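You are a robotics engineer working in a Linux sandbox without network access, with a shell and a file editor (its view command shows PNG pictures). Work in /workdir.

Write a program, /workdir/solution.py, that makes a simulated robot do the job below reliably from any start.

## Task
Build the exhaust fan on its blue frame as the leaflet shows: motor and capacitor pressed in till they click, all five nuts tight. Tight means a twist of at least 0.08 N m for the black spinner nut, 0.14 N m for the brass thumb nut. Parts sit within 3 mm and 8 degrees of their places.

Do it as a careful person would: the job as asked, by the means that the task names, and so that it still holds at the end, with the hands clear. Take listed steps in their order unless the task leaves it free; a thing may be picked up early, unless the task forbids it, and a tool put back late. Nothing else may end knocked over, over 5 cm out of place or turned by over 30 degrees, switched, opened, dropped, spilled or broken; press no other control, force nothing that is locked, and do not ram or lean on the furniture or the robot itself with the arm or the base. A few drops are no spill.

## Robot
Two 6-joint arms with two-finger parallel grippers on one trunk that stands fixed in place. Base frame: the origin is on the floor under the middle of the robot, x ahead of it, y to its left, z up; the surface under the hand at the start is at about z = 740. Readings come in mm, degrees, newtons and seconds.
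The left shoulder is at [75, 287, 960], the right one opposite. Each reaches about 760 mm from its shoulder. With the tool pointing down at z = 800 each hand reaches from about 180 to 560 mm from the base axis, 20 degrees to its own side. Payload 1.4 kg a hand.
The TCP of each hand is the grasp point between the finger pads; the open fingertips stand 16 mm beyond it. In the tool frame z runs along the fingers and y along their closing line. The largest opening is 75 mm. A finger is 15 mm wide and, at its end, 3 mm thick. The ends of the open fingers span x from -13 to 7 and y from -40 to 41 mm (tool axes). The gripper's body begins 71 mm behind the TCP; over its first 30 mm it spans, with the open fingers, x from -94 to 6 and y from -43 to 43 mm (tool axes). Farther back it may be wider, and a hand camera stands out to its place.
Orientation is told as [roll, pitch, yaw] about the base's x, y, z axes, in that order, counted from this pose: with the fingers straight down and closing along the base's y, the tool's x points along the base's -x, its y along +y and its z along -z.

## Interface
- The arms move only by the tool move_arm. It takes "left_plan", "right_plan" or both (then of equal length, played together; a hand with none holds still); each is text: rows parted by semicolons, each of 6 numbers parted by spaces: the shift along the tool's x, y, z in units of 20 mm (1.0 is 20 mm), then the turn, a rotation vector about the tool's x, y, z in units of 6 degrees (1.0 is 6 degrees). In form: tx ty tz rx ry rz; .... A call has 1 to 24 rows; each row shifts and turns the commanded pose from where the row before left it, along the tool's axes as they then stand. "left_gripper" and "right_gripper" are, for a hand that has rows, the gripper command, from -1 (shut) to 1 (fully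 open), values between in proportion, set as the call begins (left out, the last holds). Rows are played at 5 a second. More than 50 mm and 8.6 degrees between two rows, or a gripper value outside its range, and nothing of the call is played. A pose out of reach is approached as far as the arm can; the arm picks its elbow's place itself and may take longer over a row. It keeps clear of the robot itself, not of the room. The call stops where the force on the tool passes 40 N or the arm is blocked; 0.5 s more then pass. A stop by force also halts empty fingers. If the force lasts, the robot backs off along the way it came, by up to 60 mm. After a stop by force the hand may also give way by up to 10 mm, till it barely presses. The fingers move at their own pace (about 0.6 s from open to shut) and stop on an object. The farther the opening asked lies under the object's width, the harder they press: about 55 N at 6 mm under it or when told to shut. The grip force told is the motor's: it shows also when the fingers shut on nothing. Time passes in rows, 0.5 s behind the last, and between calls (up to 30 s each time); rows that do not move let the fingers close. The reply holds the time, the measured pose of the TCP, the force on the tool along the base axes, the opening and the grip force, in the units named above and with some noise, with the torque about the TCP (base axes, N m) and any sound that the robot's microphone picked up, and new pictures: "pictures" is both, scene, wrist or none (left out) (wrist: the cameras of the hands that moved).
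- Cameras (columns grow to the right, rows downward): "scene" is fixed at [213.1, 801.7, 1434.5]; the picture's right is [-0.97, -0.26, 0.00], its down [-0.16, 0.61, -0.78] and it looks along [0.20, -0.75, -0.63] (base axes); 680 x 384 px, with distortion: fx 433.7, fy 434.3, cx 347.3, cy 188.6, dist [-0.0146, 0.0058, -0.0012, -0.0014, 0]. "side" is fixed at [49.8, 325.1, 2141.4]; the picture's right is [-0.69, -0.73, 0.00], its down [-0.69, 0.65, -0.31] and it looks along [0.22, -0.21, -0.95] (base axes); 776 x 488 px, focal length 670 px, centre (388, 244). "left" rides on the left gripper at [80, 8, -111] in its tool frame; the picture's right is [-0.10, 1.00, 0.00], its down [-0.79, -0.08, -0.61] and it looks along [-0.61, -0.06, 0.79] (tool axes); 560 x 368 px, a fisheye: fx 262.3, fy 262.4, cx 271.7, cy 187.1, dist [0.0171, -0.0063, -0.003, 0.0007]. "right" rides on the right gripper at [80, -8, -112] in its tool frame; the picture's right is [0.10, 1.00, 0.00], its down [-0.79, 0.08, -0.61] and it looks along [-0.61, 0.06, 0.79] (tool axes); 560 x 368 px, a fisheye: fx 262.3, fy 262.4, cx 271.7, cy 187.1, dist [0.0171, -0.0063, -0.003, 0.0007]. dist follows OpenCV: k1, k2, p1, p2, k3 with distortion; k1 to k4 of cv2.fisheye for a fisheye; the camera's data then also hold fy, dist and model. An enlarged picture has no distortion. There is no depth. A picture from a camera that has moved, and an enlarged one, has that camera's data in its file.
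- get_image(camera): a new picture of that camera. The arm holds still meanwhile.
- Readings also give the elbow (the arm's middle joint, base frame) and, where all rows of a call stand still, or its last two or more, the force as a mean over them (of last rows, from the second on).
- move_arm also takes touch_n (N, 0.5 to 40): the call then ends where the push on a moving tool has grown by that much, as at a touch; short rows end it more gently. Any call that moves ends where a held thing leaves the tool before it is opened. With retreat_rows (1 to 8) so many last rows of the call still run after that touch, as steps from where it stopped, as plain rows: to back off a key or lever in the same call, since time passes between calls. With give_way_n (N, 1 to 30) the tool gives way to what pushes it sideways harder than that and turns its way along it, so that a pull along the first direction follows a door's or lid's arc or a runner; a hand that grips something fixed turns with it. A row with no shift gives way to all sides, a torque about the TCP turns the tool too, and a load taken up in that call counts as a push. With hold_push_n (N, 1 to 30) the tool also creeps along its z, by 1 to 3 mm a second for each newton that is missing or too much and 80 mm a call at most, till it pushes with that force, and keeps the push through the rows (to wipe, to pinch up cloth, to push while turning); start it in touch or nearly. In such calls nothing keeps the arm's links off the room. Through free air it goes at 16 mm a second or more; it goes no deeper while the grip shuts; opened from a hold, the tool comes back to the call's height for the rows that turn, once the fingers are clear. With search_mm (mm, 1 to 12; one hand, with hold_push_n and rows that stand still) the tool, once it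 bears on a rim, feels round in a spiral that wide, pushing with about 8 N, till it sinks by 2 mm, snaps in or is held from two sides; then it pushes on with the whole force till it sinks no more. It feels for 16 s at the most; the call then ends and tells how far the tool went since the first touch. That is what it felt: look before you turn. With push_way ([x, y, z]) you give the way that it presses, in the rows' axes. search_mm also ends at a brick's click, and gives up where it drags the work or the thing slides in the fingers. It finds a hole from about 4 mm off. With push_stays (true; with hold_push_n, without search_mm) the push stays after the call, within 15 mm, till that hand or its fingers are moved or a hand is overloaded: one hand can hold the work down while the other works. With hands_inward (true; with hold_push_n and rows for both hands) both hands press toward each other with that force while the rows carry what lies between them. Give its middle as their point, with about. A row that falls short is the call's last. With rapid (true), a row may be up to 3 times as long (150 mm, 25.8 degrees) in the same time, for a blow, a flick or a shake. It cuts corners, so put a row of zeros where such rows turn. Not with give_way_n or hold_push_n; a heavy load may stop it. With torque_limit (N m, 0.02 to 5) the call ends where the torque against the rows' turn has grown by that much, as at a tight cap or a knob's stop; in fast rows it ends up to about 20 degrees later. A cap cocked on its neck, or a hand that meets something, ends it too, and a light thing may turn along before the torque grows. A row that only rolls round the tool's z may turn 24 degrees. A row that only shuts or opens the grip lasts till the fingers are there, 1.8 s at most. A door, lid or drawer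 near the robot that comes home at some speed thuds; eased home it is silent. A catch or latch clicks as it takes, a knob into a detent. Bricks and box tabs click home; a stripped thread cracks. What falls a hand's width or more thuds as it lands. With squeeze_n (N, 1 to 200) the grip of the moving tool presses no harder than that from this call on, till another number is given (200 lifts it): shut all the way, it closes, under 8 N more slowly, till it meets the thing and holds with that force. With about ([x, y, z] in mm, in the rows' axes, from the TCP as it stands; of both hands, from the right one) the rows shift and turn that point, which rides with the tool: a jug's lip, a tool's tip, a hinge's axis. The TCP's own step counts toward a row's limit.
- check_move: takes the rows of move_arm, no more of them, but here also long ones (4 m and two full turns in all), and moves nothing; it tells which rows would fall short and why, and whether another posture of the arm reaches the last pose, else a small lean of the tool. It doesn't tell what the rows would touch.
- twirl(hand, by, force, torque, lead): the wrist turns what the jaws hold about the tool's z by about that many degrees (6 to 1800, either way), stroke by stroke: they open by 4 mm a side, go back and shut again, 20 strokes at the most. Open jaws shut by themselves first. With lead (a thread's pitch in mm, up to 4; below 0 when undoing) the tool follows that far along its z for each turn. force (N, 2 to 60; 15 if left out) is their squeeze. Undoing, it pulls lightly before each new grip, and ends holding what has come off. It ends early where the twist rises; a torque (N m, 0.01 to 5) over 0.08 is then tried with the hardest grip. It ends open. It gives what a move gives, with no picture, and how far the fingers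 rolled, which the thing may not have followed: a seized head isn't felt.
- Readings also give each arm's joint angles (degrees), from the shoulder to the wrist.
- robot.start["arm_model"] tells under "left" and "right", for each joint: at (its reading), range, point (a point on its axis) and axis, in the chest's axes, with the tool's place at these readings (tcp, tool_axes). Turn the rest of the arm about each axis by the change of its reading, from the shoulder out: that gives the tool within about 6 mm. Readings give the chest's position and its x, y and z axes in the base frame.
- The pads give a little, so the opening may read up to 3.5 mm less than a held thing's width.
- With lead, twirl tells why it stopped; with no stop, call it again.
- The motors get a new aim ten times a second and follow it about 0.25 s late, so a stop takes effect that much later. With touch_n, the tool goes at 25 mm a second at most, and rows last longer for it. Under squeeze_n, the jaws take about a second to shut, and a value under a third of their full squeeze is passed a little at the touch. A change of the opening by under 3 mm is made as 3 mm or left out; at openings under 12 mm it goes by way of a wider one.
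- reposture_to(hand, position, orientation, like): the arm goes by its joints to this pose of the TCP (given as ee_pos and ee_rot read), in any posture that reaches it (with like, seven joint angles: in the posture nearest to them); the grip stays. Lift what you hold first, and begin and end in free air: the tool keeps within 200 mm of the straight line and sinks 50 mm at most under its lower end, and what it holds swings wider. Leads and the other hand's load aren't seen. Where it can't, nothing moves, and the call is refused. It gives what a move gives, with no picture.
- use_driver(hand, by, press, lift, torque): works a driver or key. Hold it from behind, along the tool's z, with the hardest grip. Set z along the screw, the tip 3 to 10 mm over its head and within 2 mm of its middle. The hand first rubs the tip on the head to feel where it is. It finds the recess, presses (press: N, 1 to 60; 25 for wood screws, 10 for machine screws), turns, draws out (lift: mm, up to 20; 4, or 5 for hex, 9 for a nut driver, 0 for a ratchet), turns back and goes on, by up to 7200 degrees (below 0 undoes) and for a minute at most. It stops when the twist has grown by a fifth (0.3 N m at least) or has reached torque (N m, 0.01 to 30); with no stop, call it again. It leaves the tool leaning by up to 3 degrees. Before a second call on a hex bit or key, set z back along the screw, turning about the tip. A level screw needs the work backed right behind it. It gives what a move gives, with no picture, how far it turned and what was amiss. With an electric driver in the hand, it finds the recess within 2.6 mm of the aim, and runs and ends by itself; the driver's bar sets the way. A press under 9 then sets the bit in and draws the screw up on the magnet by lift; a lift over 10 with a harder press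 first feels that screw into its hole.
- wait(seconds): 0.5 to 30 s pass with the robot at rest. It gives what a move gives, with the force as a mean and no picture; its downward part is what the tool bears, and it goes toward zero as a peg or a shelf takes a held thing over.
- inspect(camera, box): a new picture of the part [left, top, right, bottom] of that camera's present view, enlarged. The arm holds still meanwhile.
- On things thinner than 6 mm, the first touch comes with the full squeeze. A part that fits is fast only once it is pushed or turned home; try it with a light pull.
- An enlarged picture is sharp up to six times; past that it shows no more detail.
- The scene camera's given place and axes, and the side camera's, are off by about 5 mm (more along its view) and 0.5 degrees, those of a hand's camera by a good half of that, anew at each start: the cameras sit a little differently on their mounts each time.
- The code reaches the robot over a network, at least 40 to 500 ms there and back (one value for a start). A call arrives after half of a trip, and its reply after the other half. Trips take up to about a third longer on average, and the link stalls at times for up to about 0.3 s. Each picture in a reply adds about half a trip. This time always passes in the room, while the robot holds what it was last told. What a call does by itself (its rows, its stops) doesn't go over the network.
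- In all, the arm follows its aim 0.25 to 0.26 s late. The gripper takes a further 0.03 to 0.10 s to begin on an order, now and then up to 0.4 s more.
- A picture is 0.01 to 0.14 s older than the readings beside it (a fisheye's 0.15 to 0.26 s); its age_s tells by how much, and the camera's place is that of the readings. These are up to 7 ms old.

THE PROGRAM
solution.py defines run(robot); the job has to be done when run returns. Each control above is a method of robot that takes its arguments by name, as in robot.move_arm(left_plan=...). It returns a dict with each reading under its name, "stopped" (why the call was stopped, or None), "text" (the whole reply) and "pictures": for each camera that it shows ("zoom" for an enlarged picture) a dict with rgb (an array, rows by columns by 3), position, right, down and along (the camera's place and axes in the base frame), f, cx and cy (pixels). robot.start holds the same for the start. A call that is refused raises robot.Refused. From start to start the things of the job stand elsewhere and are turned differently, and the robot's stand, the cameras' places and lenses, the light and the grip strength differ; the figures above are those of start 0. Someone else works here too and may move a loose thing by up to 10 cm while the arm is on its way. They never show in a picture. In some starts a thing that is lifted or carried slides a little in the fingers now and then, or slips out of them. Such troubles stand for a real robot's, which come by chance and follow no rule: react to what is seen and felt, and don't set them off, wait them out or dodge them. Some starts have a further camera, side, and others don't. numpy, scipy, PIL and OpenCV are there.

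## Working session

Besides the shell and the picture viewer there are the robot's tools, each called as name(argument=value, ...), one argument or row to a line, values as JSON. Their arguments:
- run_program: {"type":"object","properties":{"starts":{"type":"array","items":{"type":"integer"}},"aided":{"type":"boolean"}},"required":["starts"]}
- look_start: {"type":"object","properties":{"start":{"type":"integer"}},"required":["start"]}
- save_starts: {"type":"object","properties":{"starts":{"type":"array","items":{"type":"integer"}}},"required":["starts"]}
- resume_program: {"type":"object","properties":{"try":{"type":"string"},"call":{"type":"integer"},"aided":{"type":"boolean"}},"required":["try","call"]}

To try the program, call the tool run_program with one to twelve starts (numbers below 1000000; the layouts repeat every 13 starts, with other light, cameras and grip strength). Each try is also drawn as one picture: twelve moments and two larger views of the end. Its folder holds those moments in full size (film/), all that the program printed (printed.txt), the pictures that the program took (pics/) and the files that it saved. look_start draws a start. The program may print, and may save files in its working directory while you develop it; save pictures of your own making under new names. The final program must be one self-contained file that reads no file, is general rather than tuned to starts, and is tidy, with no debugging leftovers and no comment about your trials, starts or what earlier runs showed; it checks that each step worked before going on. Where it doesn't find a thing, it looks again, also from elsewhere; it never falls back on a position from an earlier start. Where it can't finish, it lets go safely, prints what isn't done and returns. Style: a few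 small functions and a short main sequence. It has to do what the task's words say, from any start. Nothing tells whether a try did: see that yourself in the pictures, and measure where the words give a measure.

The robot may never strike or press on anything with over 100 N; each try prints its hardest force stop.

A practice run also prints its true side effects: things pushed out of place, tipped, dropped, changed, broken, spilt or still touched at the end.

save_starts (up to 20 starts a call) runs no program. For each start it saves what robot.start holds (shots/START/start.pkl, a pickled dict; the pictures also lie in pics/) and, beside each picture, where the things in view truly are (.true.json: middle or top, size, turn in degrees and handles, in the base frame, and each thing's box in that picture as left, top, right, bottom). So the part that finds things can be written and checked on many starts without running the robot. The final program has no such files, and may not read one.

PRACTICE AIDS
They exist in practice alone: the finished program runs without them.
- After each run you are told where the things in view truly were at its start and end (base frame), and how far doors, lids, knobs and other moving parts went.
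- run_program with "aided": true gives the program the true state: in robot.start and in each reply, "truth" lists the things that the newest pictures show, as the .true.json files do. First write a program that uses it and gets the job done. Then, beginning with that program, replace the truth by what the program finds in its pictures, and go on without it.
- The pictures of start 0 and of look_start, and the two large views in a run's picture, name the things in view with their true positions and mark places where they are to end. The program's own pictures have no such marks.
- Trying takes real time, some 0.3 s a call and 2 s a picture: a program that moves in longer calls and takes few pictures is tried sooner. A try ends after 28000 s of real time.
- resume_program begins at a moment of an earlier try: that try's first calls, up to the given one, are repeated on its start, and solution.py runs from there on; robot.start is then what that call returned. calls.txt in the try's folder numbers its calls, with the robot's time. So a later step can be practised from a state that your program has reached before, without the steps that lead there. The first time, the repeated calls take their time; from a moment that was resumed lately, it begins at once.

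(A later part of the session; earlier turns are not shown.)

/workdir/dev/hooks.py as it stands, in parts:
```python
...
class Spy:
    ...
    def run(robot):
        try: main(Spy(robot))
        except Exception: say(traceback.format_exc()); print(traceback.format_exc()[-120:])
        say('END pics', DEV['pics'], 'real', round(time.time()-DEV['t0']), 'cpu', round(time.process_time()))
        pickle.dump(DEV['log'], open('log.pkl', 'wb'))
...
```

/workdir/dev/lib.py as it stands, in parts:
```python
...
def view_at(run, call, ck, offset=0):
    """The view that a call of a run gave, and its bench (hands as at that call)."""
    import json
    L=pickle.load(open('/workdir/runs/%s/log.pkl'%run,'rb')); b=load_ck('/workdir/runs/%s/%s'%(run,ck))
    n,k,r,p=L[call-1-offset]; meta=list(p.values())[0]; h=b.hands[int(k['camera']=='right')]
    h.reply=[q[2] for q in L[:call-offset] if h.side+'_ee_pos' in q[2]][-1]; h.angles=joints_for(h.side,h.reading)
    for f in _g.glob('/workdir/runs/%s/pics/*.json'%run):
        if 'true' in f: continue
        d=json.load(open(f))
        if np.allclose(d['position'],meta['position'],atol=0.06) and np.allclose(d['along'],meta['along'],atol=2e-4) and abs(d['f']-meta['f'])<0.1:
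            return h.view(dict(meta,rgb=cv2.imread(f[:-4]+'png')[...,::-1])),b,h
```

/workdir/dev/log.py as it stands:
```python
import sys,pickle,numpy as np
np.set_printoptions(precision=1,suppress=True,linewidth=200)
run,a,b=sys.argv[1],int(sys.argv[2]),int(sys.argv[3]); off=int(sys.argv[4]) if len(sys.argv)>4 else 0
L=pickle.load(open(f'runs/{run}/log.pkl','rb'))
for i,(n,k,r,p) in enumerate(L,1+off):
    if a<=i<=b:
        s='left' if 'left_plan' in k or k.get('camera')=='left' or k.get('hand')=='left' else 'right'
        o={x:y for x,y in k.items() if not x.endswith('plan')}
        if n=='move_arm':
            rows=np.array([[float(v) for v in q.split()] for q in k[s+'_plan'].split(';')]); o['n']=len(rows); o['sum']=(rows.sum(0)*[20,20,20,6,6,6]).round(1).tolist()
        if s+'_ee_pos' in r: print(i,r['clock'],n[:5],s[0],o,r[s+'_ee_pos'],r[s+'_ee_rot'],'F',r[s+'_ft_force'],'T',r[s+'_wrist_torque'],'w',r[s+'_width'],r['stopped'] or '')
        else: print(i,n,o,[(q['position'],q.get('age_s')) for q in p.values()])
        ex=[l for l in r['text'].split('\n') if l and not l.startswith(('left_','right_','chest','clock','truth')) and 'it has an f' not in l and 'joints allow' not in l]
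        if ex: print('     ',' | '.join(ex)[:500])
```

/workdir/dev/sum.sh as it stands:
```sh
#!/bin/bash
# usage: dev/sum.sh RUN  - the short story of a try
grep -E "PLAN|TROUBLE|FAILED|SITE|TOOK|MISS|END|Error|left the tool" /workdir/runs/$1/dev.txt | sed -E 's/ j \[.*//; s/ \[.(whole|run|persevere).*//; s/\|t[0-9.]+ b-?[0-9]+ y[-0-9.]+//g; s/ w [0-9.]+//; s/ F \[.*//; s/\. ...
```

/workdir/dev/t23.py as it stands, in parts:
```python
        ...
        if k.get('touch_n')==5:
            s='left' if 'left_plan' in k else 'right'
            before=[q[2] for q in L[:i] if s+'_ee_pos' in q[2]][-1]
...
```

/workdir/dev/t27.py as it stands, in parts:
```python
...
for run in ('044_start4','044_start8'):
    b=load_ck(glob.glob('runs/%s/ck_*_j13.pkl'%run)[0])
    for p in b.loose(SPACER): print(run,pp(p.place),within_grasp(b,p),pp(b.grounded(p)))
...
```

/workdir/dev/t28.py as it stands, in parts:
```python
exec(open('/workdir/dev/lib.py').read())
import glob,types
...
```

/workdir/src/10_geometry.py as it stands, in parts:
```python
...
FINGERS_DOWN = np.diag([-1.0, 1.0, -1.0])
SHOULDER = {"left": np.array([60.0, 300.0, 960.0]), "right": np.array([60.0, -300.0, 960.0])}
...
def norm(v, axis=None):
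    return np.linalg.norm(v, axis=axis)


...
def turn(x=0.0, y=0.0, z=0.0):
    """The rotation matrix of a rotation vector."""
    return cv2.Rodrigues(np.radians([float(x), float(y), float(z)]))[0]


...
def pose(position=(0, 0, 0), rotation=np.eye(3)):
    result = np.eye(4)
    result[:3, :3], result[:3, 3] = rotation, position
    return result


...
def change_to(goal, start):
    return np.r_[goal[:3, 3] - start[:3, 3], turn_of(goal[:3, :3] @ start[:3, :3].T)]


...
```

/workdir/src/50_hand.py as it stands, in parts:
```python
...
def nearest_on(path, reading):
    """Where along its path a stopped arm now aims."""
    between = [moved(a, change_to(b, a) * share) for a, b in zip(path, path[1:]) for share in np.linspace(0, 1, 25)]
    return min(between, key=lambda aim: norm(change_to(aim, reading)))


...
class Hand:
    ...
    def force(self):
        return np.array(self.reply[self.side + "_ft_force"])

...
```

```bash
cd /workdir; python3 - <<'E'
import re,glob,numpy as np
for f in sorted(glob.glob('runs/04[45]*/dev.txt')):
    out=[];free=[];prove=[]
    for l in open(f):
        m=re.search(r'sweep (\S+)->(\S+) v(\d+) \[.*\] Tz (\S+) w (\S+)( STOP)?',l)
        if m and int(m[3])>5 and not m[6]: free.append(float(m[4]))
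        if m and int(m[3])<5: prove.append((float(m[2]),float(m[4])))
        if ' JOB ' in l or 'END' in l:
            if prove: out.append('%.2f/%.2f(n%d,%.0f)'%(np.median(free),prove[-1][1],len(prove),prove[-1][0]+110))
            free=[];prove=[]
    print(f.split('/')[1],*out)
E
grep "DONE capacitor" runs/045*/dev.txt | cut -c1-110; for s in 10 17; do dev/sum.sh 045_start$s 140 | grep -B2 -A2 -E "TROUBLE"; done; grep -c MISS runs/045*/dev.txt; grep -h END runs/045*/dev.txt; grep -h "SET DOWN capacitor" runs/04[45]*/dev.txt | cut -c1-120
```

```text
044_start3 0.09/0.58(n2,3) 0.08/0.33(n3,10) 0.08/0.47(n1,-1) 0.08/0.35(n3,8) 0.08/0.34(n1,1)
044_start4 0.08/0.69(n2,2) 0.06/0.35(n3,8) 0.08/0.37(n2,3) 0.07/0.47(n1,-2) 0.08/0.38(n1,1)
044_start6 0.07/0.40(n1,0) 0.10/0.36(n4,12) 0.06/0.34(n1,0) 0.06/0.35(n2,6) 0.08/0.35(n3,9)
044_start8 0.08/0.38(n1,0) 0.08/0.37(n3,7) 0.09/0.41(n1,0) 0.08/0.48(n1,-1) 0.10/0.40(n1,0)
045_start10 0.09/0.52(n1,0) 0.08/0.38(n5,16) 0.07/0.43(n1,0) 0.08/0.37(n2,5) 0.06/0.38(n2,4)
045_start12 0.07/0.58(n1,1) 0.07/0.45(n1,1) 0.09/0.40(n1,1) 0.10/0.37(n2,5) 0.07/0.39(n1,0)
045_start17 0.08/0.38(n1,2) 0.07/0.39(n1,1) 0.08/0.37(n1,1) 0.07/0.47(n1,0) 0.08/0.35(n1,2)
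045_start24 0.08/0.61(n1,0) 0.09/0.36(n1,2) 0.08/0.42(n4,11) 0.09/0.35(n1,1) 0.07/0.36(n2,4)
runs/045_start10/dev.txt: 755.7 #415 DONE capacitor [([398.0, 154.0, 766.0], 166.0, 0), ([345.0, 158.0, 791.0]
runs/045_start12/dev.txt: 860.9 #491 DONE capacitor [([302.0, -2.0, 766.0], -14.0, 0), ([355.0, -4.0, 791.0], 
runs/045_start17/dev.txt: 810.8 #522 DONE capacitor [([356.0, -78.0, 766.0], -166.0, 0), ([358.0, -25.0, 791.0
runs/045_start24/dev.txt: 864.5 #481 DONE capacitor [([315.0, 12.0, 766.0], -93.0, 2), ([328.0, 64.0, 791.0], 
1090 #579 PLAN spacer left final [372 34 748] -> [392 102 744] lean 0 -> 0
1142 #611 PLAN spacer left final [384 -19 740] -> [397 232 745] lean 0 -> 0
1155 #620 TROUBLE the spacer is not where it was
1218 #655 TOOK STOCK [327 173 740] lacking []
1218 #655 PLAN spacer left final [385 -18 740] -> [396 237 745] lean 0 -> 0
1249 #805 PLAN duct left final [375 170 740] -> [348 -15 791] lean 1 -> 0
1294 #837   LOWER MISS rel [0 0 6. ] [-0  0  0]
1307 #846 TROUBLE the left arm could not go where it was sent
1364 #882 TOOK STOCK [349 -17 740] lacking []
1368 #885 PLAN guard left final [588 189 740] -> [349 -17 824] lean 20 -> 20
runs/045_start10/dev.txt:4
runs/045_start12/dev.txt:3
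runs/045_start17/dev.txt:1
runs/045_start24/dev.txt:2
2298.6 #1147 END pics 281 real 3228 cpu 249
2278.7 #1176 END pics 255 real 3123 cpu 219
2199.3 #1262 END pics 293 real 3272 cpu 323
2324.8 #1165 END pics 255 real 3276 cpu 221
 753.6 #454   SET DOWN capacitor [456.7 139.2 751.0|t90.2 b-90 y179.2] off [-3.3 -0.8  0.2 -0.5 -0.  -0.3]
 806.9 #489   SET DOWN capacitor [447.5 -269.1 737.6|t0.8 b45 y60.1] off [ 1.5  2.9 -2.4 -0.6  0.6  0.1]
1606.9 #758   SET DOWN capacitor [492.1 40.9 753.1|t89.9 b90 y-179.9] off [-7.9  0.9  2.8  0.1 -0.1  0.2]
1664.7 #788   SET DOWN capacitor [416.9 272.8 749.2|t89.6 b121 y-150.5] off [ 2.9  0.1 -0.9  0.2  0.2  0.5]
1718.3 #820   SET DOWN capacitor [404.5 288.6 741.2|t0.7 b-14 y-69.9] off [ 0.5 -1.4  1.2  0.2  0.7  0.1]
 747.2 #369   SET DOWN capacitor [569.9 -201.4 745.6|t89.3 b-89 y-24.5] off [ 5.9 -3.4 -5.1 -1.3 -0.5  0.6]
 820.3 #407   SET DOWN capacitor [372.1 -308.1 735.0|t0.5 b81 y70.0] off [ 6.1  5.9 -5.  -0.5  0.1 -0. ]
 623.6 #402   SET DOWN capacitor [446.4 -2.3 739.5|t0.2 b128 y110.0] off [ 0.4  1.7 -0.5 -0.2 -0.1 -0. ]
 695.7 #380   SET DOWN capacitor [451.6 34.6 742.1|t0.2 b84 y-110.1] off [ 1.6 -1.4  2.1 -0.2  0.  -0.1]
 271.2 #158   SET DOWN capacitor [295.5 166.5 752.4|t90.2 b-85 y114.1] off [ 3.3  2.6  2.3  0.2  0.  -0.4]
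 763.2 #428   SET DOWN capacitor [501.1 20.5 750.3|t89.9 b-90 y-33.3] off [-0.9  0.5 -0.8 -1.1  0.2 -0.5]
 813.6 #458   SET DOWN capacitor [501.9 -64.4 741.0|t0.3 b166 y100.0] off [ 1.9  1.6  1.  -0.1 -0.3 -0. ]
 713.3 #450   SET DOWN capacitor [483.9 -135.7 750.6|t90.1 b90 y180.0] off [-0.1  0.3  0.4 -0.   1.2 -0.2]
 764.5 #483   SET DOWN capacitor [400.2 288.7 740.6|t0.6 b-45 y-59.8] off [ 0.2 -1.3  0.6  0.4  0.4  0.2]
 742.2 #411   SET DOWN capacitor [326.8 -307.6 749.7|t89.7 b-120 y-78.2] off [ 6.8  1.1 -0.6 -0.4  0.2  0.1]
 802.7 #443   SET DOWN capacitor [319.2 -327.9 741.0|t0.4 b35 y69.9] off [ 9.2 -1.9  1.  -0.3  0.4 -0.1]
```

View /workdir/runs/045_start12/film.png

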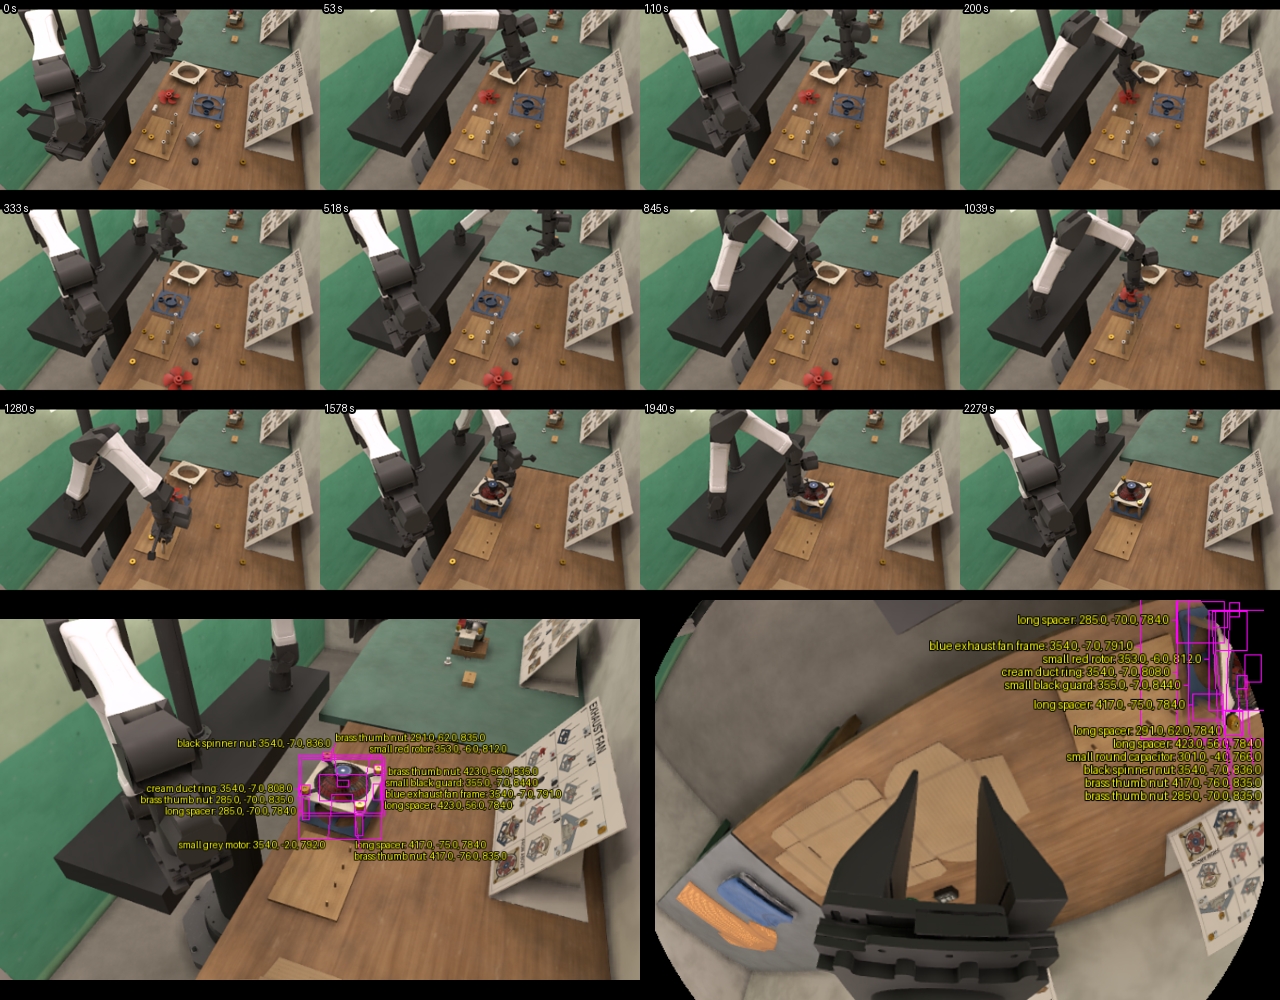

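```bash
cd /workdir && grep -E "^ +board|^ +spacer" runs/045_start10/dev.txt; grep -E "^ +board" runs/04[45]*/dev.txt | cut -c1-100; awk '$2>="#611" && $2<="#670" && length($2)==4' runs/045_start10/dev.txt | grep spacer | cut -c1-150 | head -14; echo; awk '$2>="#836" && $2<="#885" && length($2)==4' runs/045_start17/dev.txt | grep -v examine | cut -c1-220; python3 dev/log.py 045_start17 843 848 0 | cut -c1-400
```

```text
      spacer [388.7 -12.6 748.0|t0.3 b159 y-0.0] 
      spacer [391.8 39.9 748.1|t0.5 b-157 y0.1] 
      spacer [393.5 -112.6 748.0|t0.4 b-151 y0.0] 
      spacer [383.9 -61.8 748.0|t0.2 b-95 y0.0] 
      board [326.4 -38.8 737.2|t0.3 b62 y3.2]
      spacer [387.8 29.4 740.0|t0.4 b156 y-0.0] 
      spacer [384.9 -19.2 740.0|t0.4 b162 y-0.0] 
      spacer [388.7 -124.6 740.1|t0.6 b157 y0.0] 
      spacer [383.7 -68.2 740.0|t0.3 b172 y-0.0] 
      board [326.1 -43.2 734.9|t0.5 b33 y2.5]
runs/044_start3/dev.txt:      board [320.3 -146.1 737.6|t0.4 b-2 y1.7]
runs/044_start3/dev.txt:      board [319.5 -146.9 736.8|t0.4 b9 y1.4]
runs/044_start4/dev.txt:      board [368.4 -254.5 738.7|t0.1 b16 y1.8]
runs/044_start4/dev.txt:      board [367.6 -255.4 737.2|t0.3 b8 y1.6]
runs/044_start6/dev.txt:      board [351.9 -155.1 738.6|t0.1 b28 y-2.3]
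runs/044_start6/dev.txt:      board [348.7 -156.1 737.3|t0.1 b39 y-2.5]
runs/044_start8/dev.txt:      board [318.7 -116.2 738.6|t0.1 b74 y-0.0]
runs/044_start8/dev.txt:      board [315.9 -116.9 737.4|t0.1 b58 y-0.1]
runs/045_start10/dev.txt:      board [326.4 -38.8 737.2|t0.3 b62 y3.2]
runs/045_start10/dev.txt:      board [326.1 -43.2 734.9|t0.5 b33 y2.5]
runs/045_start12/dev.txt:      board [382.8 -209.3 738.5|t0.1 b22 y1.1]
runs/045_start12/dev.txt:      board [384.5 -206.9 737.9|t0.2 b21 y1.3]
runs/045_start17/dev.txt:      board [367.7 -255.9 738.8|t0.1 b8 y1.6]
runs/045_start17/dev.txt:      board [367.6 -253.6 737.8|t0.2 b6 y1.7]
runs/045_start24/dev.txt:      board [315.6 -167.4 738.7|t0.1 b25 y-1.0]
runs/045_start24/dev.txt:      board [314.6 -169.1 737.8|t0.1 b21 y-0.9]
1142.8 #611   SEAT spacer True
1142.8 #611 DONE spacer [([405.0, 87.0, 784.0], -133.0, 0), ([380.0, -28.0, 786.0], 88.0, 0), ([379.0, -78.0, 786.0], 88.0, 0), ([378.0, -128.0, 786.0
1142.8 #611 JOB 11 spacer
1142.8 #611 PLAN spacer left final [384.9 -19.2 740.0|t0.4 b162 y-0.0] -> [397.5 232.8 745.3|t0.2 b-86 y-152.4] w 14.0 lean 0 -> 0 j [-42.  48.  75.  
1149.4 #615   examine spacer mark 0.35 [377.7 -12.6 741.7|t0.6 b166 y0.0] moved [-7.2  6.6  1.7 -0.  -0.2  0. ]
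1149.4 #615   examine spacer mark 0.28 [379.7 -10.2 736.1|t0.5 b170 y0.0] moved [-5.2  9.   1.1  0.  -0.1  0.1]
1149.4 #615   examine spacer mark 0.47 [375.2 -15.3 747.9|t0.4 b164 y-0.0] moved [-9.7  3.9  2.9  0.  -0.   0. ]
1155.1 #620   examine spacer mark 0.26 [378.7 -11.2 741.7|t0.4 b-142 y0.2] moved [3.5 4.1 1.6 0.3 0.1 0.2]
1155.1 #620   examine spacer mark 0.12 [378.5 -11.5 735.7|t0.4 b160 y-0.0] moved [ 3.3  3.7  0.7 -0.   0.1 -0. ]
1155.1 #620   examine spacer mark 0.35 [377.0 -14.3 746.5|t0.6 b167 y-0.1] moved [ 1.8  1.   1.4 -0.  -0.2 -0. ]
1155.1 #620 TROUBLE the spacer is not where it was ['persevere', 'persevere', 'install', 'put_in', 'fetch', 'pick']
1172.8 #631   examine spacer mark 0.23 [409.6 455.4 747.3|t90.1 b-37 y117.3] 
1172.8 #632   examine spacer mark 0.39 [501.9 373.7 746.8|t90.1 b-51 y144.9] 
1172.8 #633   examine spacer mark 0.17 [385.1 314.5 740.3|t0.0 b21 y-0.0] 

1293.7 #836 STOPPED move_arm stopped in row 2 (left hand): the force on the tool changed by as much as was asked; the commanded pose now lies on the row's line, as far along as the tool got
1294.9 #837 STOPPED move_arm stopped in row 2 (left hand): the force on the tool changed by as much as was asked; the commanded pose now lies on the row's line, as far along as the tool got
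1294.9 #837   LOWER MISS rel [0.2 0.4 6. ] [-0.3  0.6  0.3] F [-6.2  4.7  0.2] strain [ 16.5 -14.5   0.1] w 18.3 
1298.5 #839   rehearse off [-1.5  1.1 -5.5 -0.2  0.2  0.2] trail [-0.24  1.29 -2.74 -2.41 -0.08 -0.22]
1299.5 #842   load share 0.97 held [  0.92 -68.27  48.89] [ -3.81  -2.47 -89.87] width 18.3
1299.5 #842   frame share 0.82 moved [ 0.4 -0.4  0.   0.   0.   0. ] [347.7 -16.9 739.6|t0.2 b-152 y-91.1] [([357.0, -23.0, 791.0], -92.0, 0)]
1303.2 #843   RAN IN duct entry 19.1 rel [-0.3  0.8 12.6] [-0.4  0.2  0. ] F [0.7 0.2 1.6] strain [ 17.2 -14.8  -0.4] w 18.3
1305.0 #844   LOWER in rel [-0.4  1.8 -0.9] [-0.2  0.3  0.1] F [ 4.7 -3.9  8.1] strain [ 17.8 -15.2  -1.9] w 18.3 
1307.8 #846 TROUBLE the left arm could not go where it was sent ['persevere', 'persevere', 'install', 'make_fast', 'let_go', 'stay', 'play']
1320.5 #852   frame share 0.91 moved [ 2.4 -0.4  0.4  0.   0.   0.6] [350.1 -17.3 740.4|t0.0 b-49 y-90.5] [([356.0, -23.0, 791.0], -92.0, 0)]
1320.5 #853   frame share 0.90 moved [-0.7  0.1  0.   0.   0.  -0.1] [349.4 -17.2 740.4|t0.1 b-48 y-90.5] [([356.0, -23.0, 791.0], -92.0, 0)]
1333.2 #861     credence 1.00
1350.0 #872     credence 1.00
1350.0 #873     credence 1.00
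1350.0 #874     credence 1.00
1350.0 #875     credence 1.00
1359.8 #879     credence 1.00
1364.8 #882 TOOK STOCK [349.4 -17.2 740.4|t0.1 b-48 y-90.5] lacking []
1368.5 #885   frame share 0.90 moved [-0.5  0.2  0.1  0.   0.  -0.1] [348.9 -16.9 740.4|t0.1 b-49 y-90.6] [([356.0, -23.0, 791.0], -92.0, 0)]
1368.5 #885   SEAT duct True
1368.5 #885 DONE duct [([357.0, -22.0, 809.0], -92.0, 0), ([356.0, -23.0, 791.0], -92.0, 0)]
1368.5 #885 CHECKPOINT j15
1368.5 #885 JOB 15 guard
1368.5 #885 PLAN guard left final [588.2 189.3 740.6|t0.4 b-83 y0.5] -> [349.0 -17.1 824.4|t0.1 b-49 y-0.6] w 43.0 lean 20 -> 20 j [-14.  60.  58.  37.   0.  -3.] [-51.  30.  92.  38.  11. -37.]
843 1303.2 move_ l {'n': 13, 'sum': [1.3, 2.2, 16.5, 1.1, -0.7, 0.1]} [353.5, 34.1, 851.1] [-7.7, -4.8, -2.1] F [0.7, 0.2, 1.6] T [0.03, 0.08, -0.04] w 18.3 
844 1305.0 move_ l {'touch_n': 13, 'n': 5, 'sum': [2.0, 2.6, 14.7, -0.0, 0.0, 0.0]} [352.9, 34.4, 837.6] [-7.8, -4.6, -1.8] F [4.7, -3.9, 8.1] T [0.24, 0.19, 0.0] w 18.3 
845 1306.0 move_ l {'n': 2, 'sum': [17.9, 14.8, -3.2, -2.1, 2.7, -0.4]} [350.7, 36.5, 838.1] [-8.8, -5.7, -1.5] F [7.4, -6.0, 7.3] T [0.24, 0.25, -0.14] w 18.3 
846 1307.8 move_ l {'left_gripper': -0.25233644859813087, 'n': 1, 'sum': [0.0, 0.0, 0.0, 0.0, 0.0, 0.0]} [351.5, 36.2, 837.7] [-9.0, -6.1, -1.4] F [-2.1, 1.6, -0.6] T [0.0, -0.01, 0.05] w 28.1 
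      left hand out of reach, approached as far as the arm can: row 1 (row 1: the arm can't take that pose from this posture; short by 0.0 mm and 5.0 degrees)
847 1308.8 wait r {'seconds': 0.5} [251.8, -436.9, 990.9] [-1.5, -0.8, -36.7] F [-0.4, 0.4, -0.3] T [0.01, -0.01, -0.01] w 25.2 
848 1313.4 move_ l {'n': 20, 'sum': [-22.2, 410.2, -185.8, -11.5, -1.2, -35.0]} [255.9, 447.1, 986.4] [-1.3, -5.0, 34.1] F [3.4, 2.1, 0.7] T [-0.01, -0.07, 0.03] w 28.1 
```

```bash
cd /workdir; grep -l reposture runs/*/calls.txt | head; python3 - <<'E'
import re,glob,numpy as np
for f in sorted(glob.glob('runs/04[45]*/dev.txt')):
    out=[]
    for l in open(f):
        m=re.search(r'RAN IN (\w+).*strain \[\s*(\S+)\s+(\S+)\s+(\S+?)\s*\]',l)
        if m: out.append('%s%.0f'%(m[1][:2],np.hypot(float(m[2]),float(m[3]))))
    print(f.split('/')[1],*out)
E
```

```text
044_start3 mo7 ca5 co4 ro5 sp1 sp1 sp1 sp6 sp8 sp5 sp4 du7 gu9 th10 th2 th5 th3
044_start4 mo9 mo9 mo9 mo8 mo9 mo7 mo7 ca6 co5 ro4 sp5 sp3 sp2 sp3 sp2 du4 gu4 th2 th7 th0 th5
044_start6 mo8 ca10 co1 ro1 sp10 sp9 sp3 sp2 sp3 sp5 du1 gu2 th4 th2 th1 th4
044_start8 mo2 ca1 co1 ro3 sp2 sp6 sp5 sp4 sp7 du3 gu1 th4 th8 th4 th1
045_start10 mo1 ca2 co2 ro2 sp2 sp4 sp2 sp4 sp4 sp6 sp6 sp6 sp6 du9 gu4 th4 th3 th4 th5
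045_start12 mo5 mo5 mo5 ca2 co1 ro3 sp2 sp3 sp3 sp3 sp4 du5 gu6 th6 th0 th1 th3
045_start17 mo1 ca2 co1 ro2 sp2 sp3 sp3 sp2 sp1 du22 du23 gu7 th6 th3 th2 th2
045_start24 mo4 mo4 mo5 ca4 co0 ro6 sp6 sp3 sp1 sp3 sp5 du2 gu4 th3 th3 th2 th5
```

```bash
cd /workdir && cat > dev/t29.py <<'E'
exec(open('/workdir/dev/lib.py').read())
import glob
def rd(r,s):
    roll,pitch,yaw=r[s+'_ee_rot']; return pose(r[s+'_ee_pos'],turn(z=yaw)@turn(y=pitch)@turn(x=roll)@FINGERS_DOWN)
def replay(run,show=()):
    L=pickle.load(open('runs/%s/log.pkl'%run,'rb')); cks={int(f.split('ck_')[1].split('_')[0]):f for f in glob.glob('runs/%s/ck_*'%run)}
    aim={}; out=[]
    st=pickle.load(open('shots/%s/start.pkl'%run.split('start')[1],'rb'))
    for s in SHOULDER: aim[s]=rd(st,s)
    for i,(n,k,r,p) in enumerate(L,1):
        if n=='move_arm':
            s='left' if 'left_plan' in k else 'right'; path=[aim[s]]
            for q in k[s+'_plan'].split(';'):
                v=np.array(q.split(),float); path.append(path[-1]@pose(v[:3]*20,turn(*v[3:]*6)))
            aim[s]=path[-1]
            if r['stopped']: aim[s]=rd(r,s) if 'measured' in r['stopped'] else nearest_on(path,rd(r,s))
            elif 'out of reach' in r['text']: aim[s]=rd(r,s); out.append('OOR#%d%s'%(i,s[0]))
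            if i in show: print(i,s,change_to(aim[s],rd(r,s)).round(1),r[s+'_ft_force'],(r['stopped'] or '')[:30])
        if i in cks:
            d=pickle.load(open(cks[i],'rb'))
            out.append('/'.join('%.0f,%.1f'%(norm(change_to(h['aim'],aim[h['side']])[:3]),norm(change_to(h['aim'],aim[h['side']])[3:])) for h in d['hands']))
    print(run,*out)
for f in sorted(glob.glob('runs/04[45]*')): replay(f[5:])
replay('045_start17',range(803,846))
E
python3 dev/t29.py
```

```text
044_start3 0,0.0/0,0.0 0,0.0/0,0.0 0,0.0/0,0.0 0,0.0/0,0.0 0,0.0/0,0.0 0,0.0/0,0.0 0,0.0/0,0.0 0,0.0/0,0.0 0,0.0/0,0.0 3,0.2/0,0.0 3,0.2/0,0.0 6,3.1/0,0.0 16,3.1/0,0.0 16,3.1/0,0.0 3,3.1/0,0.0 6,3.1/0,0.0 16,1.6/1,0.5 0,0.0/4,0.5 0,0.0/3,0.1 3,0.2/16,2.1
044_start4 0,0.0/0,0.0 0,0.0/0,0.0 0,0.0/0,0.0 0,0.0/0,0.0 0,0.0/0,0.0 0,0.0/10,2.3 0,0.0/3,1.0 0,0.0/4,1.0 0,0.0/4,1.0 0,0.0/0,0.0 0,0.0/0,0.0 0,0.0/0,0.0 0,0.0/0,0.0 0,0.0/1,2.7 0,0.0/3,2.7 4,1.4/2,2.7 0,0.0/17,2.7 0,0.0/2,0.5 0,0.0/0,0.0 18,2.2/0,0.0
044_start6 0,0.0/0,0.0 0,0.0/0,0.0 0,0.0/0,0.0 0,0.0/0,0.0 0,0.0/0,0.0 0,0.0/10,2.6 0,0.0/10,2.6 0,0.0/7,2.6 0,0.0/7,2.6 3,0.3/0,0.0 2,0.3/0,0.0 3,0.3/0,0.0 2,0.3/0,0.0 2,0.3/0,0.0 3,0.3/0,0.0 3,0.3/0,0.0 2,0.3/1,0.5 0,0.0/22,2.9 0,0.0/0,0.0 3,0.2/0,0.0
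044_start8 0,0.0/0,0.0 0,0.0/0,0.0 0,0.0/0,0.0 0,0.0/0,0.0 0,0.0/0,0.0 0,0.0/0,0.0 0,0.0/0,0.0 0,0.0/0,0.0 0,0.0/0,0.0 0,0.0/0,0.0 0,0.0/0,0.0 0,0.0/0,0.0 0,0.0/0,0.0 0,0.0/0,0.0 0,0.0/0,0.0 0,0.0/0,0.0 0,0.0/0,0.0 2,0.1/0,0.0 2,0.1/0,0.0 0,0.0/21,2.9
045_start10 0,0.0/0,0.0 0,0.0/0,0.0 0,0.0/0,0.0 0,0.0/0,0.0 0,0.0/0,0.0 0,0.0/0,0.0 0,0.0/0,0.0 0,0.0/0,0.0 0,0.0/0,0.0 3,0.3/0,0.0 3,0.3/0,0.0 3,0.3/0,0.0 3,0.3/0,0.0 6,1.0/0,0.0 8,1.0/0,0.0 4,1.7/0,0.0 3,0.3/0,0.0 2,0.4/0,0.0 4,0.4/2,0.2 0,0.0/4,0.2
045_start12 0,0.0/0,0.0 0,0.0/0,0.0 0,0.0/0,0.0 0,0.0/0,0.0 0,0.0/0,0.0 6,3.0/0,0.0 16,3.0/0,0.0 16,3.0/0,0.0 16,3.0/0,0.0 16,3.0/3,0.5 16,3.0/3,0.5 16,3.0/3,0.5 16,3.0/3,0.5 16,3.0/3,0.5 10,1.0/5,0.5 4,1.0/3,0.5 3,0.3/5,0.5 3,0.3/3,0.1 3,0.3/3,0.2 3,0.1/3,0.2
045_start17 0,0.0/0,0.0 0,0.0/0,0.0 0,0.0/0,0.0 0,0.0/0,0.0 0,0.0/0,0.0 0,0.0/0,0.0 0,0.0/0,0.0 0,0.0/0,0.0 0,0.0/0,0.0 0,0.0/3,0.2 0,0.0/3,0.2 0,0.0/3,0.2 0,0.0/3,0.2 0,0.0/3,0.3 OOR#846l 20,0.5/3,0.3 18,0.5/3,0.3 0,0.0/3,0.3 0,0.0/3,0.2 0,0.0/3,0.2 0,0.0/0,0.0
045_start24 0,0.0/0,0.0 0,0.0/0,0.0 0,0.0/0,0.0 0,0.0/0,0.0 0,0.0/0,0.0 0,0.0/4,2.3 0,0.0/5,2.3 0,0.0/7,2.3 0,0.0/4,2.3 0,0.0/3,0.3 0,0.0/3,0.3 0,0.0/5,0.3 0,0.0/3,0.3 0,0.0/3,0.3 0,0.0/5,0.3 0,0.0/5,0.3 0,0.0/3,0.3 2,0.5/4,0.3 4,0.5/4,0.3 2,0.2/4,0.3
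803 right [ 0.2  1.   1.1  0.2  0.1 -0.5] [-1.0, -0.3, -2.7] 
806 right [-3.1  2.6 -0.4  0.5  0.2 -1.3] [3.2, -1.7, 0.9] 
807 left [ 1.2  0.4 -3.9  0.1 -0.4  0.2] [-0.1, -0.1, 2.5] 
808 left [ 1.7 -0.5 -2.5  0.1 -0.5  0.2] [0.6, 0.6, 1.7] 
811 left [ 2.6 -0.6 -3.   0.3 -0.7  0.3] [-0.6, 0.4, 3.5] 
812 left [ 2.4 -0.2 -1.7  0.2 -0.6  0.2] [-5.9, 2.2, 1.1] 
815 left [ 1.3 -0.1 -2.8  0.2 -0.8  0.2] [0.2, 1.5, 4.2] 
816 left [ 0.9 -0.  -2.7  0.2 -0.6  0.2] [-0.2, 1.0, 3.4] 
817 left [ 0.8 -0.2 -2.7  0.2 -0.4  0. ] [-0.2, 0.5, 4.1] 
818 left [ 0.5  0.2 -2.5  0.3 -0.4  0.1] [-0.1, 1.7, 2.1] 
819 left [ 0.4  0.2 -2.4  0.1 -0.4  0.2] [2.7, 1.0, 4.4] 
820 left [ 0.4  0.2 -2.4  0.1 -0.4  0.2] [2.4, 0.2, 5.3] 
821 left [-0.7  0.4  2.   0.1 -0.1  0.1] [6.0, -0.7, -2.8] 
822 left [-11.2  10.   -0.7   2.1   2.5   0.4] [-9.2, 9.3, -5.3] 
825 left [ 1.4 -0.  -1.5 -0.3 -0.4 -0.3] [1.2, -0.6, 2.4] 
829 left [ 1.5 -2.2  1.8 -0.5 -0.4  0.2] [6.6, -4.2, -1.0] 
830 left [ 0.8 -1.  -1.6 -0.2 -0.3  0.5] [1.2, 0.3, 0.8] 
834 left [ 1.  -0.4 -1.1 -0.2 -0.3  0.3] [-1.7, 1.6, 1.6] 
835 left [ 2.1 -1.6 -0.1 -0.2 -0.3  0.1] [1.0, -0.9, 2.5] stopped in row 5 (left hand): 
836 left [ 2.3 -1.6 -0.2  0.1 -0.2  0.2] [-6.7, 5.3, 0.0] stopped in row 2 (left hand): 
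837 left [ 2.1 -1.6 -0.2  0.1 -0.2  0.2] [-6.2, 4.7, 0.2] stopped in row 2 (left hand): 
838 left [ 1.2 -1.   3.7 -0.4 -0.7  0.2] [0.4, 0.7, -3.5] 
839 left [ 3.8 -2.7  2.7 -0.5 -0.6  0.4] [6.7, -4.3, -1.9] 
843 left [ 3.  -2.2 -0.8 -0.3 -0.2  0.4] [0.7, 0.2, 1.6] 
844 left [ 3.  -2.  -2.3 -0.2 -0.4  0.1] [4.7, -3.9, 8.1] 
845 left [-12.3  11.5  -2.9   3.    3.3   0. ] [7.4, -6.0, 7.3] 
045_start17 0,0.0/0,0.0 0,0.0/0,0.0 0,0.0/0,0.0 0,0.0/0,0.0 0,0.0/0,0.0 0,0.0/0,0.0 0,0.0/0,0.0 0,0.0/0,0.0 0,0.0/0,0.0 0,0.0/3,0.2 0,0.0/3,0.2 0,0.0/3,0.2 0,0.0/3,0.2 0,0.0/3,0.3 OOR#846l 20,0.5/3,0.3 18,0.5/3,0.3 0,0.0/3,0.3 0,0.0/3,0.2 0,0.0/3,0.2 0,0.0/0,0.0
```

```bash
cd /workdir && python3 - <<'E'
import pickle
L=pickle.load(open('runs/045_start17/log.pkl','rb'))
for i in (820,821,822,823,824,825,843,844,845,846):
    n,k,r,p=L[i-1]
    if 'left_ee_pos' in r: print(i,r['clock'],r['left_ee_pos'],r['left_ee_rot'],r['left_joint angles'],r['left_ft_force'],r['left_width'],len(k.get('left_plan','').split(';')),[l for l in r['text'].split('\n') if 'reach' in l or 'slow' in l])
E
grep "PLAN duct" runs/045_start17/dev.txt | cut -c1-250; sed -n 60,120p src/10_geometry.py
```

```text
820 1268.2 [396.9, 221.4, 782.6] [-1.0, -4.5, -4.1] [12.0, 34.3, 0.0, 106.7, 34.4, 89.6, 7.8] [2.4, 0.2, 5.3] 18.3 1 []
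821 1270.0 [398.0, 221.2, 818.0] [-0.9, -4.8, -4.1] [12.0, 30.0, 0.0, 104.1, 41.0, 89.7, 7.8] [6.0, -0.7, -2.8] 18.3 6 []
822 1273.8 [361.7, -76.5, 933.1] [-6.0, -5.2, -1.9] [47.4, 54.3, 0.0, 35.4, 82.4, 89.5, 45.3] [-9.2, 9.3, -5.3] 18.3 16 []
823 1274.8 [361.8, -77.0, 933.1] [-6.0, -5.2, -1.7] [47.4, 54.4, 0.0, 35.2, 82.4, 89.5, 45.5] [-9.7, 9.9, -5.2] 18.3 1 []
825 1277.7 [342.8, 44.3, 890.1] [-0.9, -0.4, -1.7] [38.0, 33.3, 0.0, 81.8, 64.0, 89.5, 36.3] [1.2, -0.6, 2.4] 18.3 10 []
843 1303.2 [353.5, 34.1, 851.1] [-7.7, -4.8, -2.1] [37.0, 32.2, 0.0, 92.8, 46.7, 86.4, 34.8] [0.7, 0.2, 1.6] 18.3 13 []
844 1305.0 [352.9, 34.4, 837.6] [-7.8, -4.6, -1.8] [37.0, 33.1, 0.0, 94.6, 44.0, 86.3, 35.1] [4.7, -3.9, 8.1] 18.3 5 []
845 1306.0 [350.7, 36.5, 838.1] [-8.8, -5.7, -1.5] [36.8, 31.3, 0.0, 97.5, 41.4, 86.1, 35.2] [7.4, -6.0, 7.3] 18.3 2 []
846 1307.8 [351.5, 36.2, 837.7] [-9.0, -6.1, -1.4] [36.8, 31.1, 0.0, 97.9, 40.8, 86.1, 35.3] [-2.1, 1.6, -0.6] 28.1 1 ["left hand out of reach, approached as far as the arm can: row 1 (row 1: the arm can't take that pose from this posture; short by 0.0 mm and 5.0 degrees)"]
1249.2 #805 PLAN duct left final [375.1 170.8 740.8|t0.7 b-37 y87.3] -> [348.8 -15.4 791.2|t0.3 b-31 y89.4] w 19.0 lean 1 -> 0 j [-11.  34. 107.  35.  -1.  -7.] [-38.  37.  89.  50.  -1. -36.]

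def pose(position=(0, 0, 0), rotation=np.eye(3)):
    result = np.eye(4)
    result[:3, :3], result[:3, 3] = rotation, position
    return result


def inverse(p):
    return pose(-p[:3, :3].T @ p[:3, 3], p[:3, :3].T)


def spun(angle):
    return pose(rotation=turn(z=angle))


def carry(p, points):
    return np.asarray(points, float) @ p[:3, :3].T + p[:3, 3]


def moved(p, change):
    """The pose shifted by change[:3] and turned about its origin by change[3:], if given, in the outer axes."""
    return pose(p[:3, 3] + change[:3], turn(*change[3:]) @ p[:3, :3])


def raised(p, height):
    return moved(p, height * UP)


def change_to(goal, start):
    return np.r_[goal[:3, 3] - start[:3, 3], turn_of(goal[:3, :3] @ start[:3, :3].T)]


def tool_axes(yaw, lean=0.0):
    """Fingers down, leaning toward the bearing yaw; the hand's camera is on the opposite side."""
    return turn(z=yaw) @ turn(y=-lean) @ FINGERS_DOWN


def forward(side, joints):
    a, b, c, d, e, f = joints
    swing = turn(z=a)
    wrist_axes = turn(y=b + c + d - 180)
    wrist = [20, 0, 0] + turn(y=b)[:, 2] * UPPER_ARM + turn(y=b + c - 90) @ FOREARM - wrist_axes[:, 2] * WRIST_LINK
    axes = swing @ wrist_axes @ turn(x=e) @ FINGERS_DOWN @ turn(z=f)
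    return pose(SHOULDER[side] + swing @ wrist + axes @ WRIST_TO_TCP, axes)


def joints_for(side, tool):
    """The joint angles for a tool pose, or for a stack of them; beyond the arm's reach the elbow comes out straight."""
    x, y, z = (tool[..., :3, 3] - tool[..., :3, :3] @ WRIST_TO_TCP - SHOULDER[side]).T
    a = np.arctan2(y, x)
    ahead, left, up = (tool[..., row, :3].T for row in range(3))
    ahead, left = np.cos(a) * ahead + np.sin(a) * left, np.cos(a) * left - np.sin(a) * ahead
    e, pitch = np.arcsin(np.clip(left[2], -1, 1)), np.arctan2(-ahead[2], -up[2])
    f = np.arctan2((ahead[0] * np.sin(pitch) + up[0] * np.cos(pitch)) * np.sin(e) + left[0] * np.cos(e),
                   up[0] * np.sin(pitch) - ahead[0] * np.cos(pitch))
    out, z = np.hypot(x, y) + WRIST_LINK * np.sin(pitch) - 20, z + WRIST_LINK * np.cos(pitch)
    forearm = norm(FOREARM)
    bend = np.arccos(np.clip((out ** 2 + z ** 2 - UPPER_ARM ** 2 - forearm ** 2) / (2 * UPPER_ARM * forearm), -1, 1))
    b = np.arctan2(out, z) - np.arctan2(forearm * np.sin(bend), UPPER_ARM + forearm * np.cos(bend))
    c = bend + np.arctan2(FOREARM[2], FOREARM[0])
    return np.degrees([a, b, c, pitch + np.pi - b - c, e, f]).T
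```

```bash
cd /workdir && ls && wc -l src/* && cat dev/build.sh && cat src/60_travel.py
```

```text
__pycache__
dev
exp
pics
runs
shots
solution.py
src
start0
v
  120 src/10_geometry.py
  131 src/20_solids.py
  173 src/30_parts.py
  204 src/40_vision.py
   99 src/45_recognise.py
  212 src/50_hand.py
   74 src/60_travel.py
   95 src/70_calibrate.py
   90 src/75_bench.py
  188 src/78_plan.py
  155 src/80_survey.py
  214 src/82_handle.py
  162 src/86_install.py
   74 src/88_screw.py
  167 src/90_main.py
 2158 total
#!/bin/bash
# usage: dev/build.sh [experiment.py [checkpoint.pkl]]   (no argument: the plain final file)
cd /workdir
if [ -z "$1" ]; then cat src/*.py > solution.py; else cat src/*.py dev/hooks.py "$1" > solution.py; fi
if [ -n "$2" ]; then python3 -c "
import base64,zlib,sys
print('CK=%r'%base64.b85encode(zlib.compress(open(sys.argv[1],'rb').read())))" "$2" >> solution.py; fi
python3 -m py_compile solution.py && wc -l solution.py


# ---------------------------------------------------------------- getting about

CLEAR_HEIGHT = TABLE + 145


def within_reach(hand, tool):
    inward = unit((SHOULDER[hand.side] - tool[:3, 3]) * [1, 1, 0])
    for _ in range(40):
        if hand.joints(tool)[2] > JOINT_LOW[2] + 3:
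            break
        tool = moved(tool, 4 * inward)
    return tool


def hover(hand, tool):
    """The pose lifted till the hand and its load pass over everything."""
    points = hand_corners(tool, FULLY_OPEN)
    if hand.load:
        points = np.vstack([points, carry(tool @ hand.load.held, hand.load.shape.points)])
    return within_reach(hand, raised(tool, max(0, CLEAR_HEIGHT - points[:, 2].min())))


def route(hand, tool):
    """The joint angles of a way up, across above everything, and down to the pose."""
    start, end = hover(hand, hand.goal), hover(hand, tool)
    across = [hover(hand, hand.corrected(joints)) for joints in hand.swung(start, end, 34)]
    path = hand.straight(hand.goal, start, 25)
    for before, after in zip([start] + across, across):
        path += hand.swung(before, after, 48)
    if norm(change_to(tool, end)) > 1:
        path += path[-1:] + hand.straight(end, tool, 25)
    return path


def travel(hand, tool, **options):
    """Goes to the pose; where the arm can't go on, it first steps toward the middle of its reach."""
    if norm(hand.strain[:3]) > 12 or norm(hand.strain[3:]) > 3:
        hand.aim = hand.reading
    for _ in range(4):
        try:
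            stopped = hand.play(route(hand, tool), **options)
        except OutOfReach:
            outward = (hand.tool[:3, 3] - SHOULDER[hand.side]) * [1, 1, 0]
            hand.shift(30 * np.sign(340 - norm(outward)) * unit(outward) + 10 * UP)
            continue
        if stopped:
            raise Trouble("the %s arm was stopped on its way: %s" % (hand.side, stopped))
        return
    raise Trouble("the %s arm finds no way" % hand.side)


def park(hand):
    outward = 1 if hand.side == "left" else -1
    aside = pose(SHOULDER[hand.side] + [190, 130 * outward, 30], tool_axes(35 * outward))
    if norm(change_to(aside, hand.goal)) > 20:
        travel(hand, aside)


def look_pose(hand, point, distance, twist=0.0, slant=0.0):
    """A pose in free air from which the camera sees the point just beyond the fingertips, as steeply as it can."""
    toward = bearing(point - SHOULDER[hand.side])
    for further, lean, share in itertools.product((0, 50, 100, 200), np.arange(slant - 10, 56, 5), (1, 0.5, 0)):
        axes = tool_axes(toward, lean) @ turn(z=twist * share)
        target = hand.mount[:3, 3] * [1, 0, 1] + (distance + further) * turn(y=-17)[:, 2]
        tool = pose(point - axes @ target, axes)
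        if hand.slack(tool) > 6 and hand_corners(tool, FULLY_OPEN)[:, 2].min() > CLEAR_HEIGHT - 1:
            return tool
    raise Trouble("the %s camera has no view of %s" % (hand.side, point.round()))


def look(hand, point, distance, twist=0.0, slant=0.0):
    travel(hand, look_pose(hand, np.asarray(point, float), distance, twist, slant), opening=FULLY_OPEN)
```

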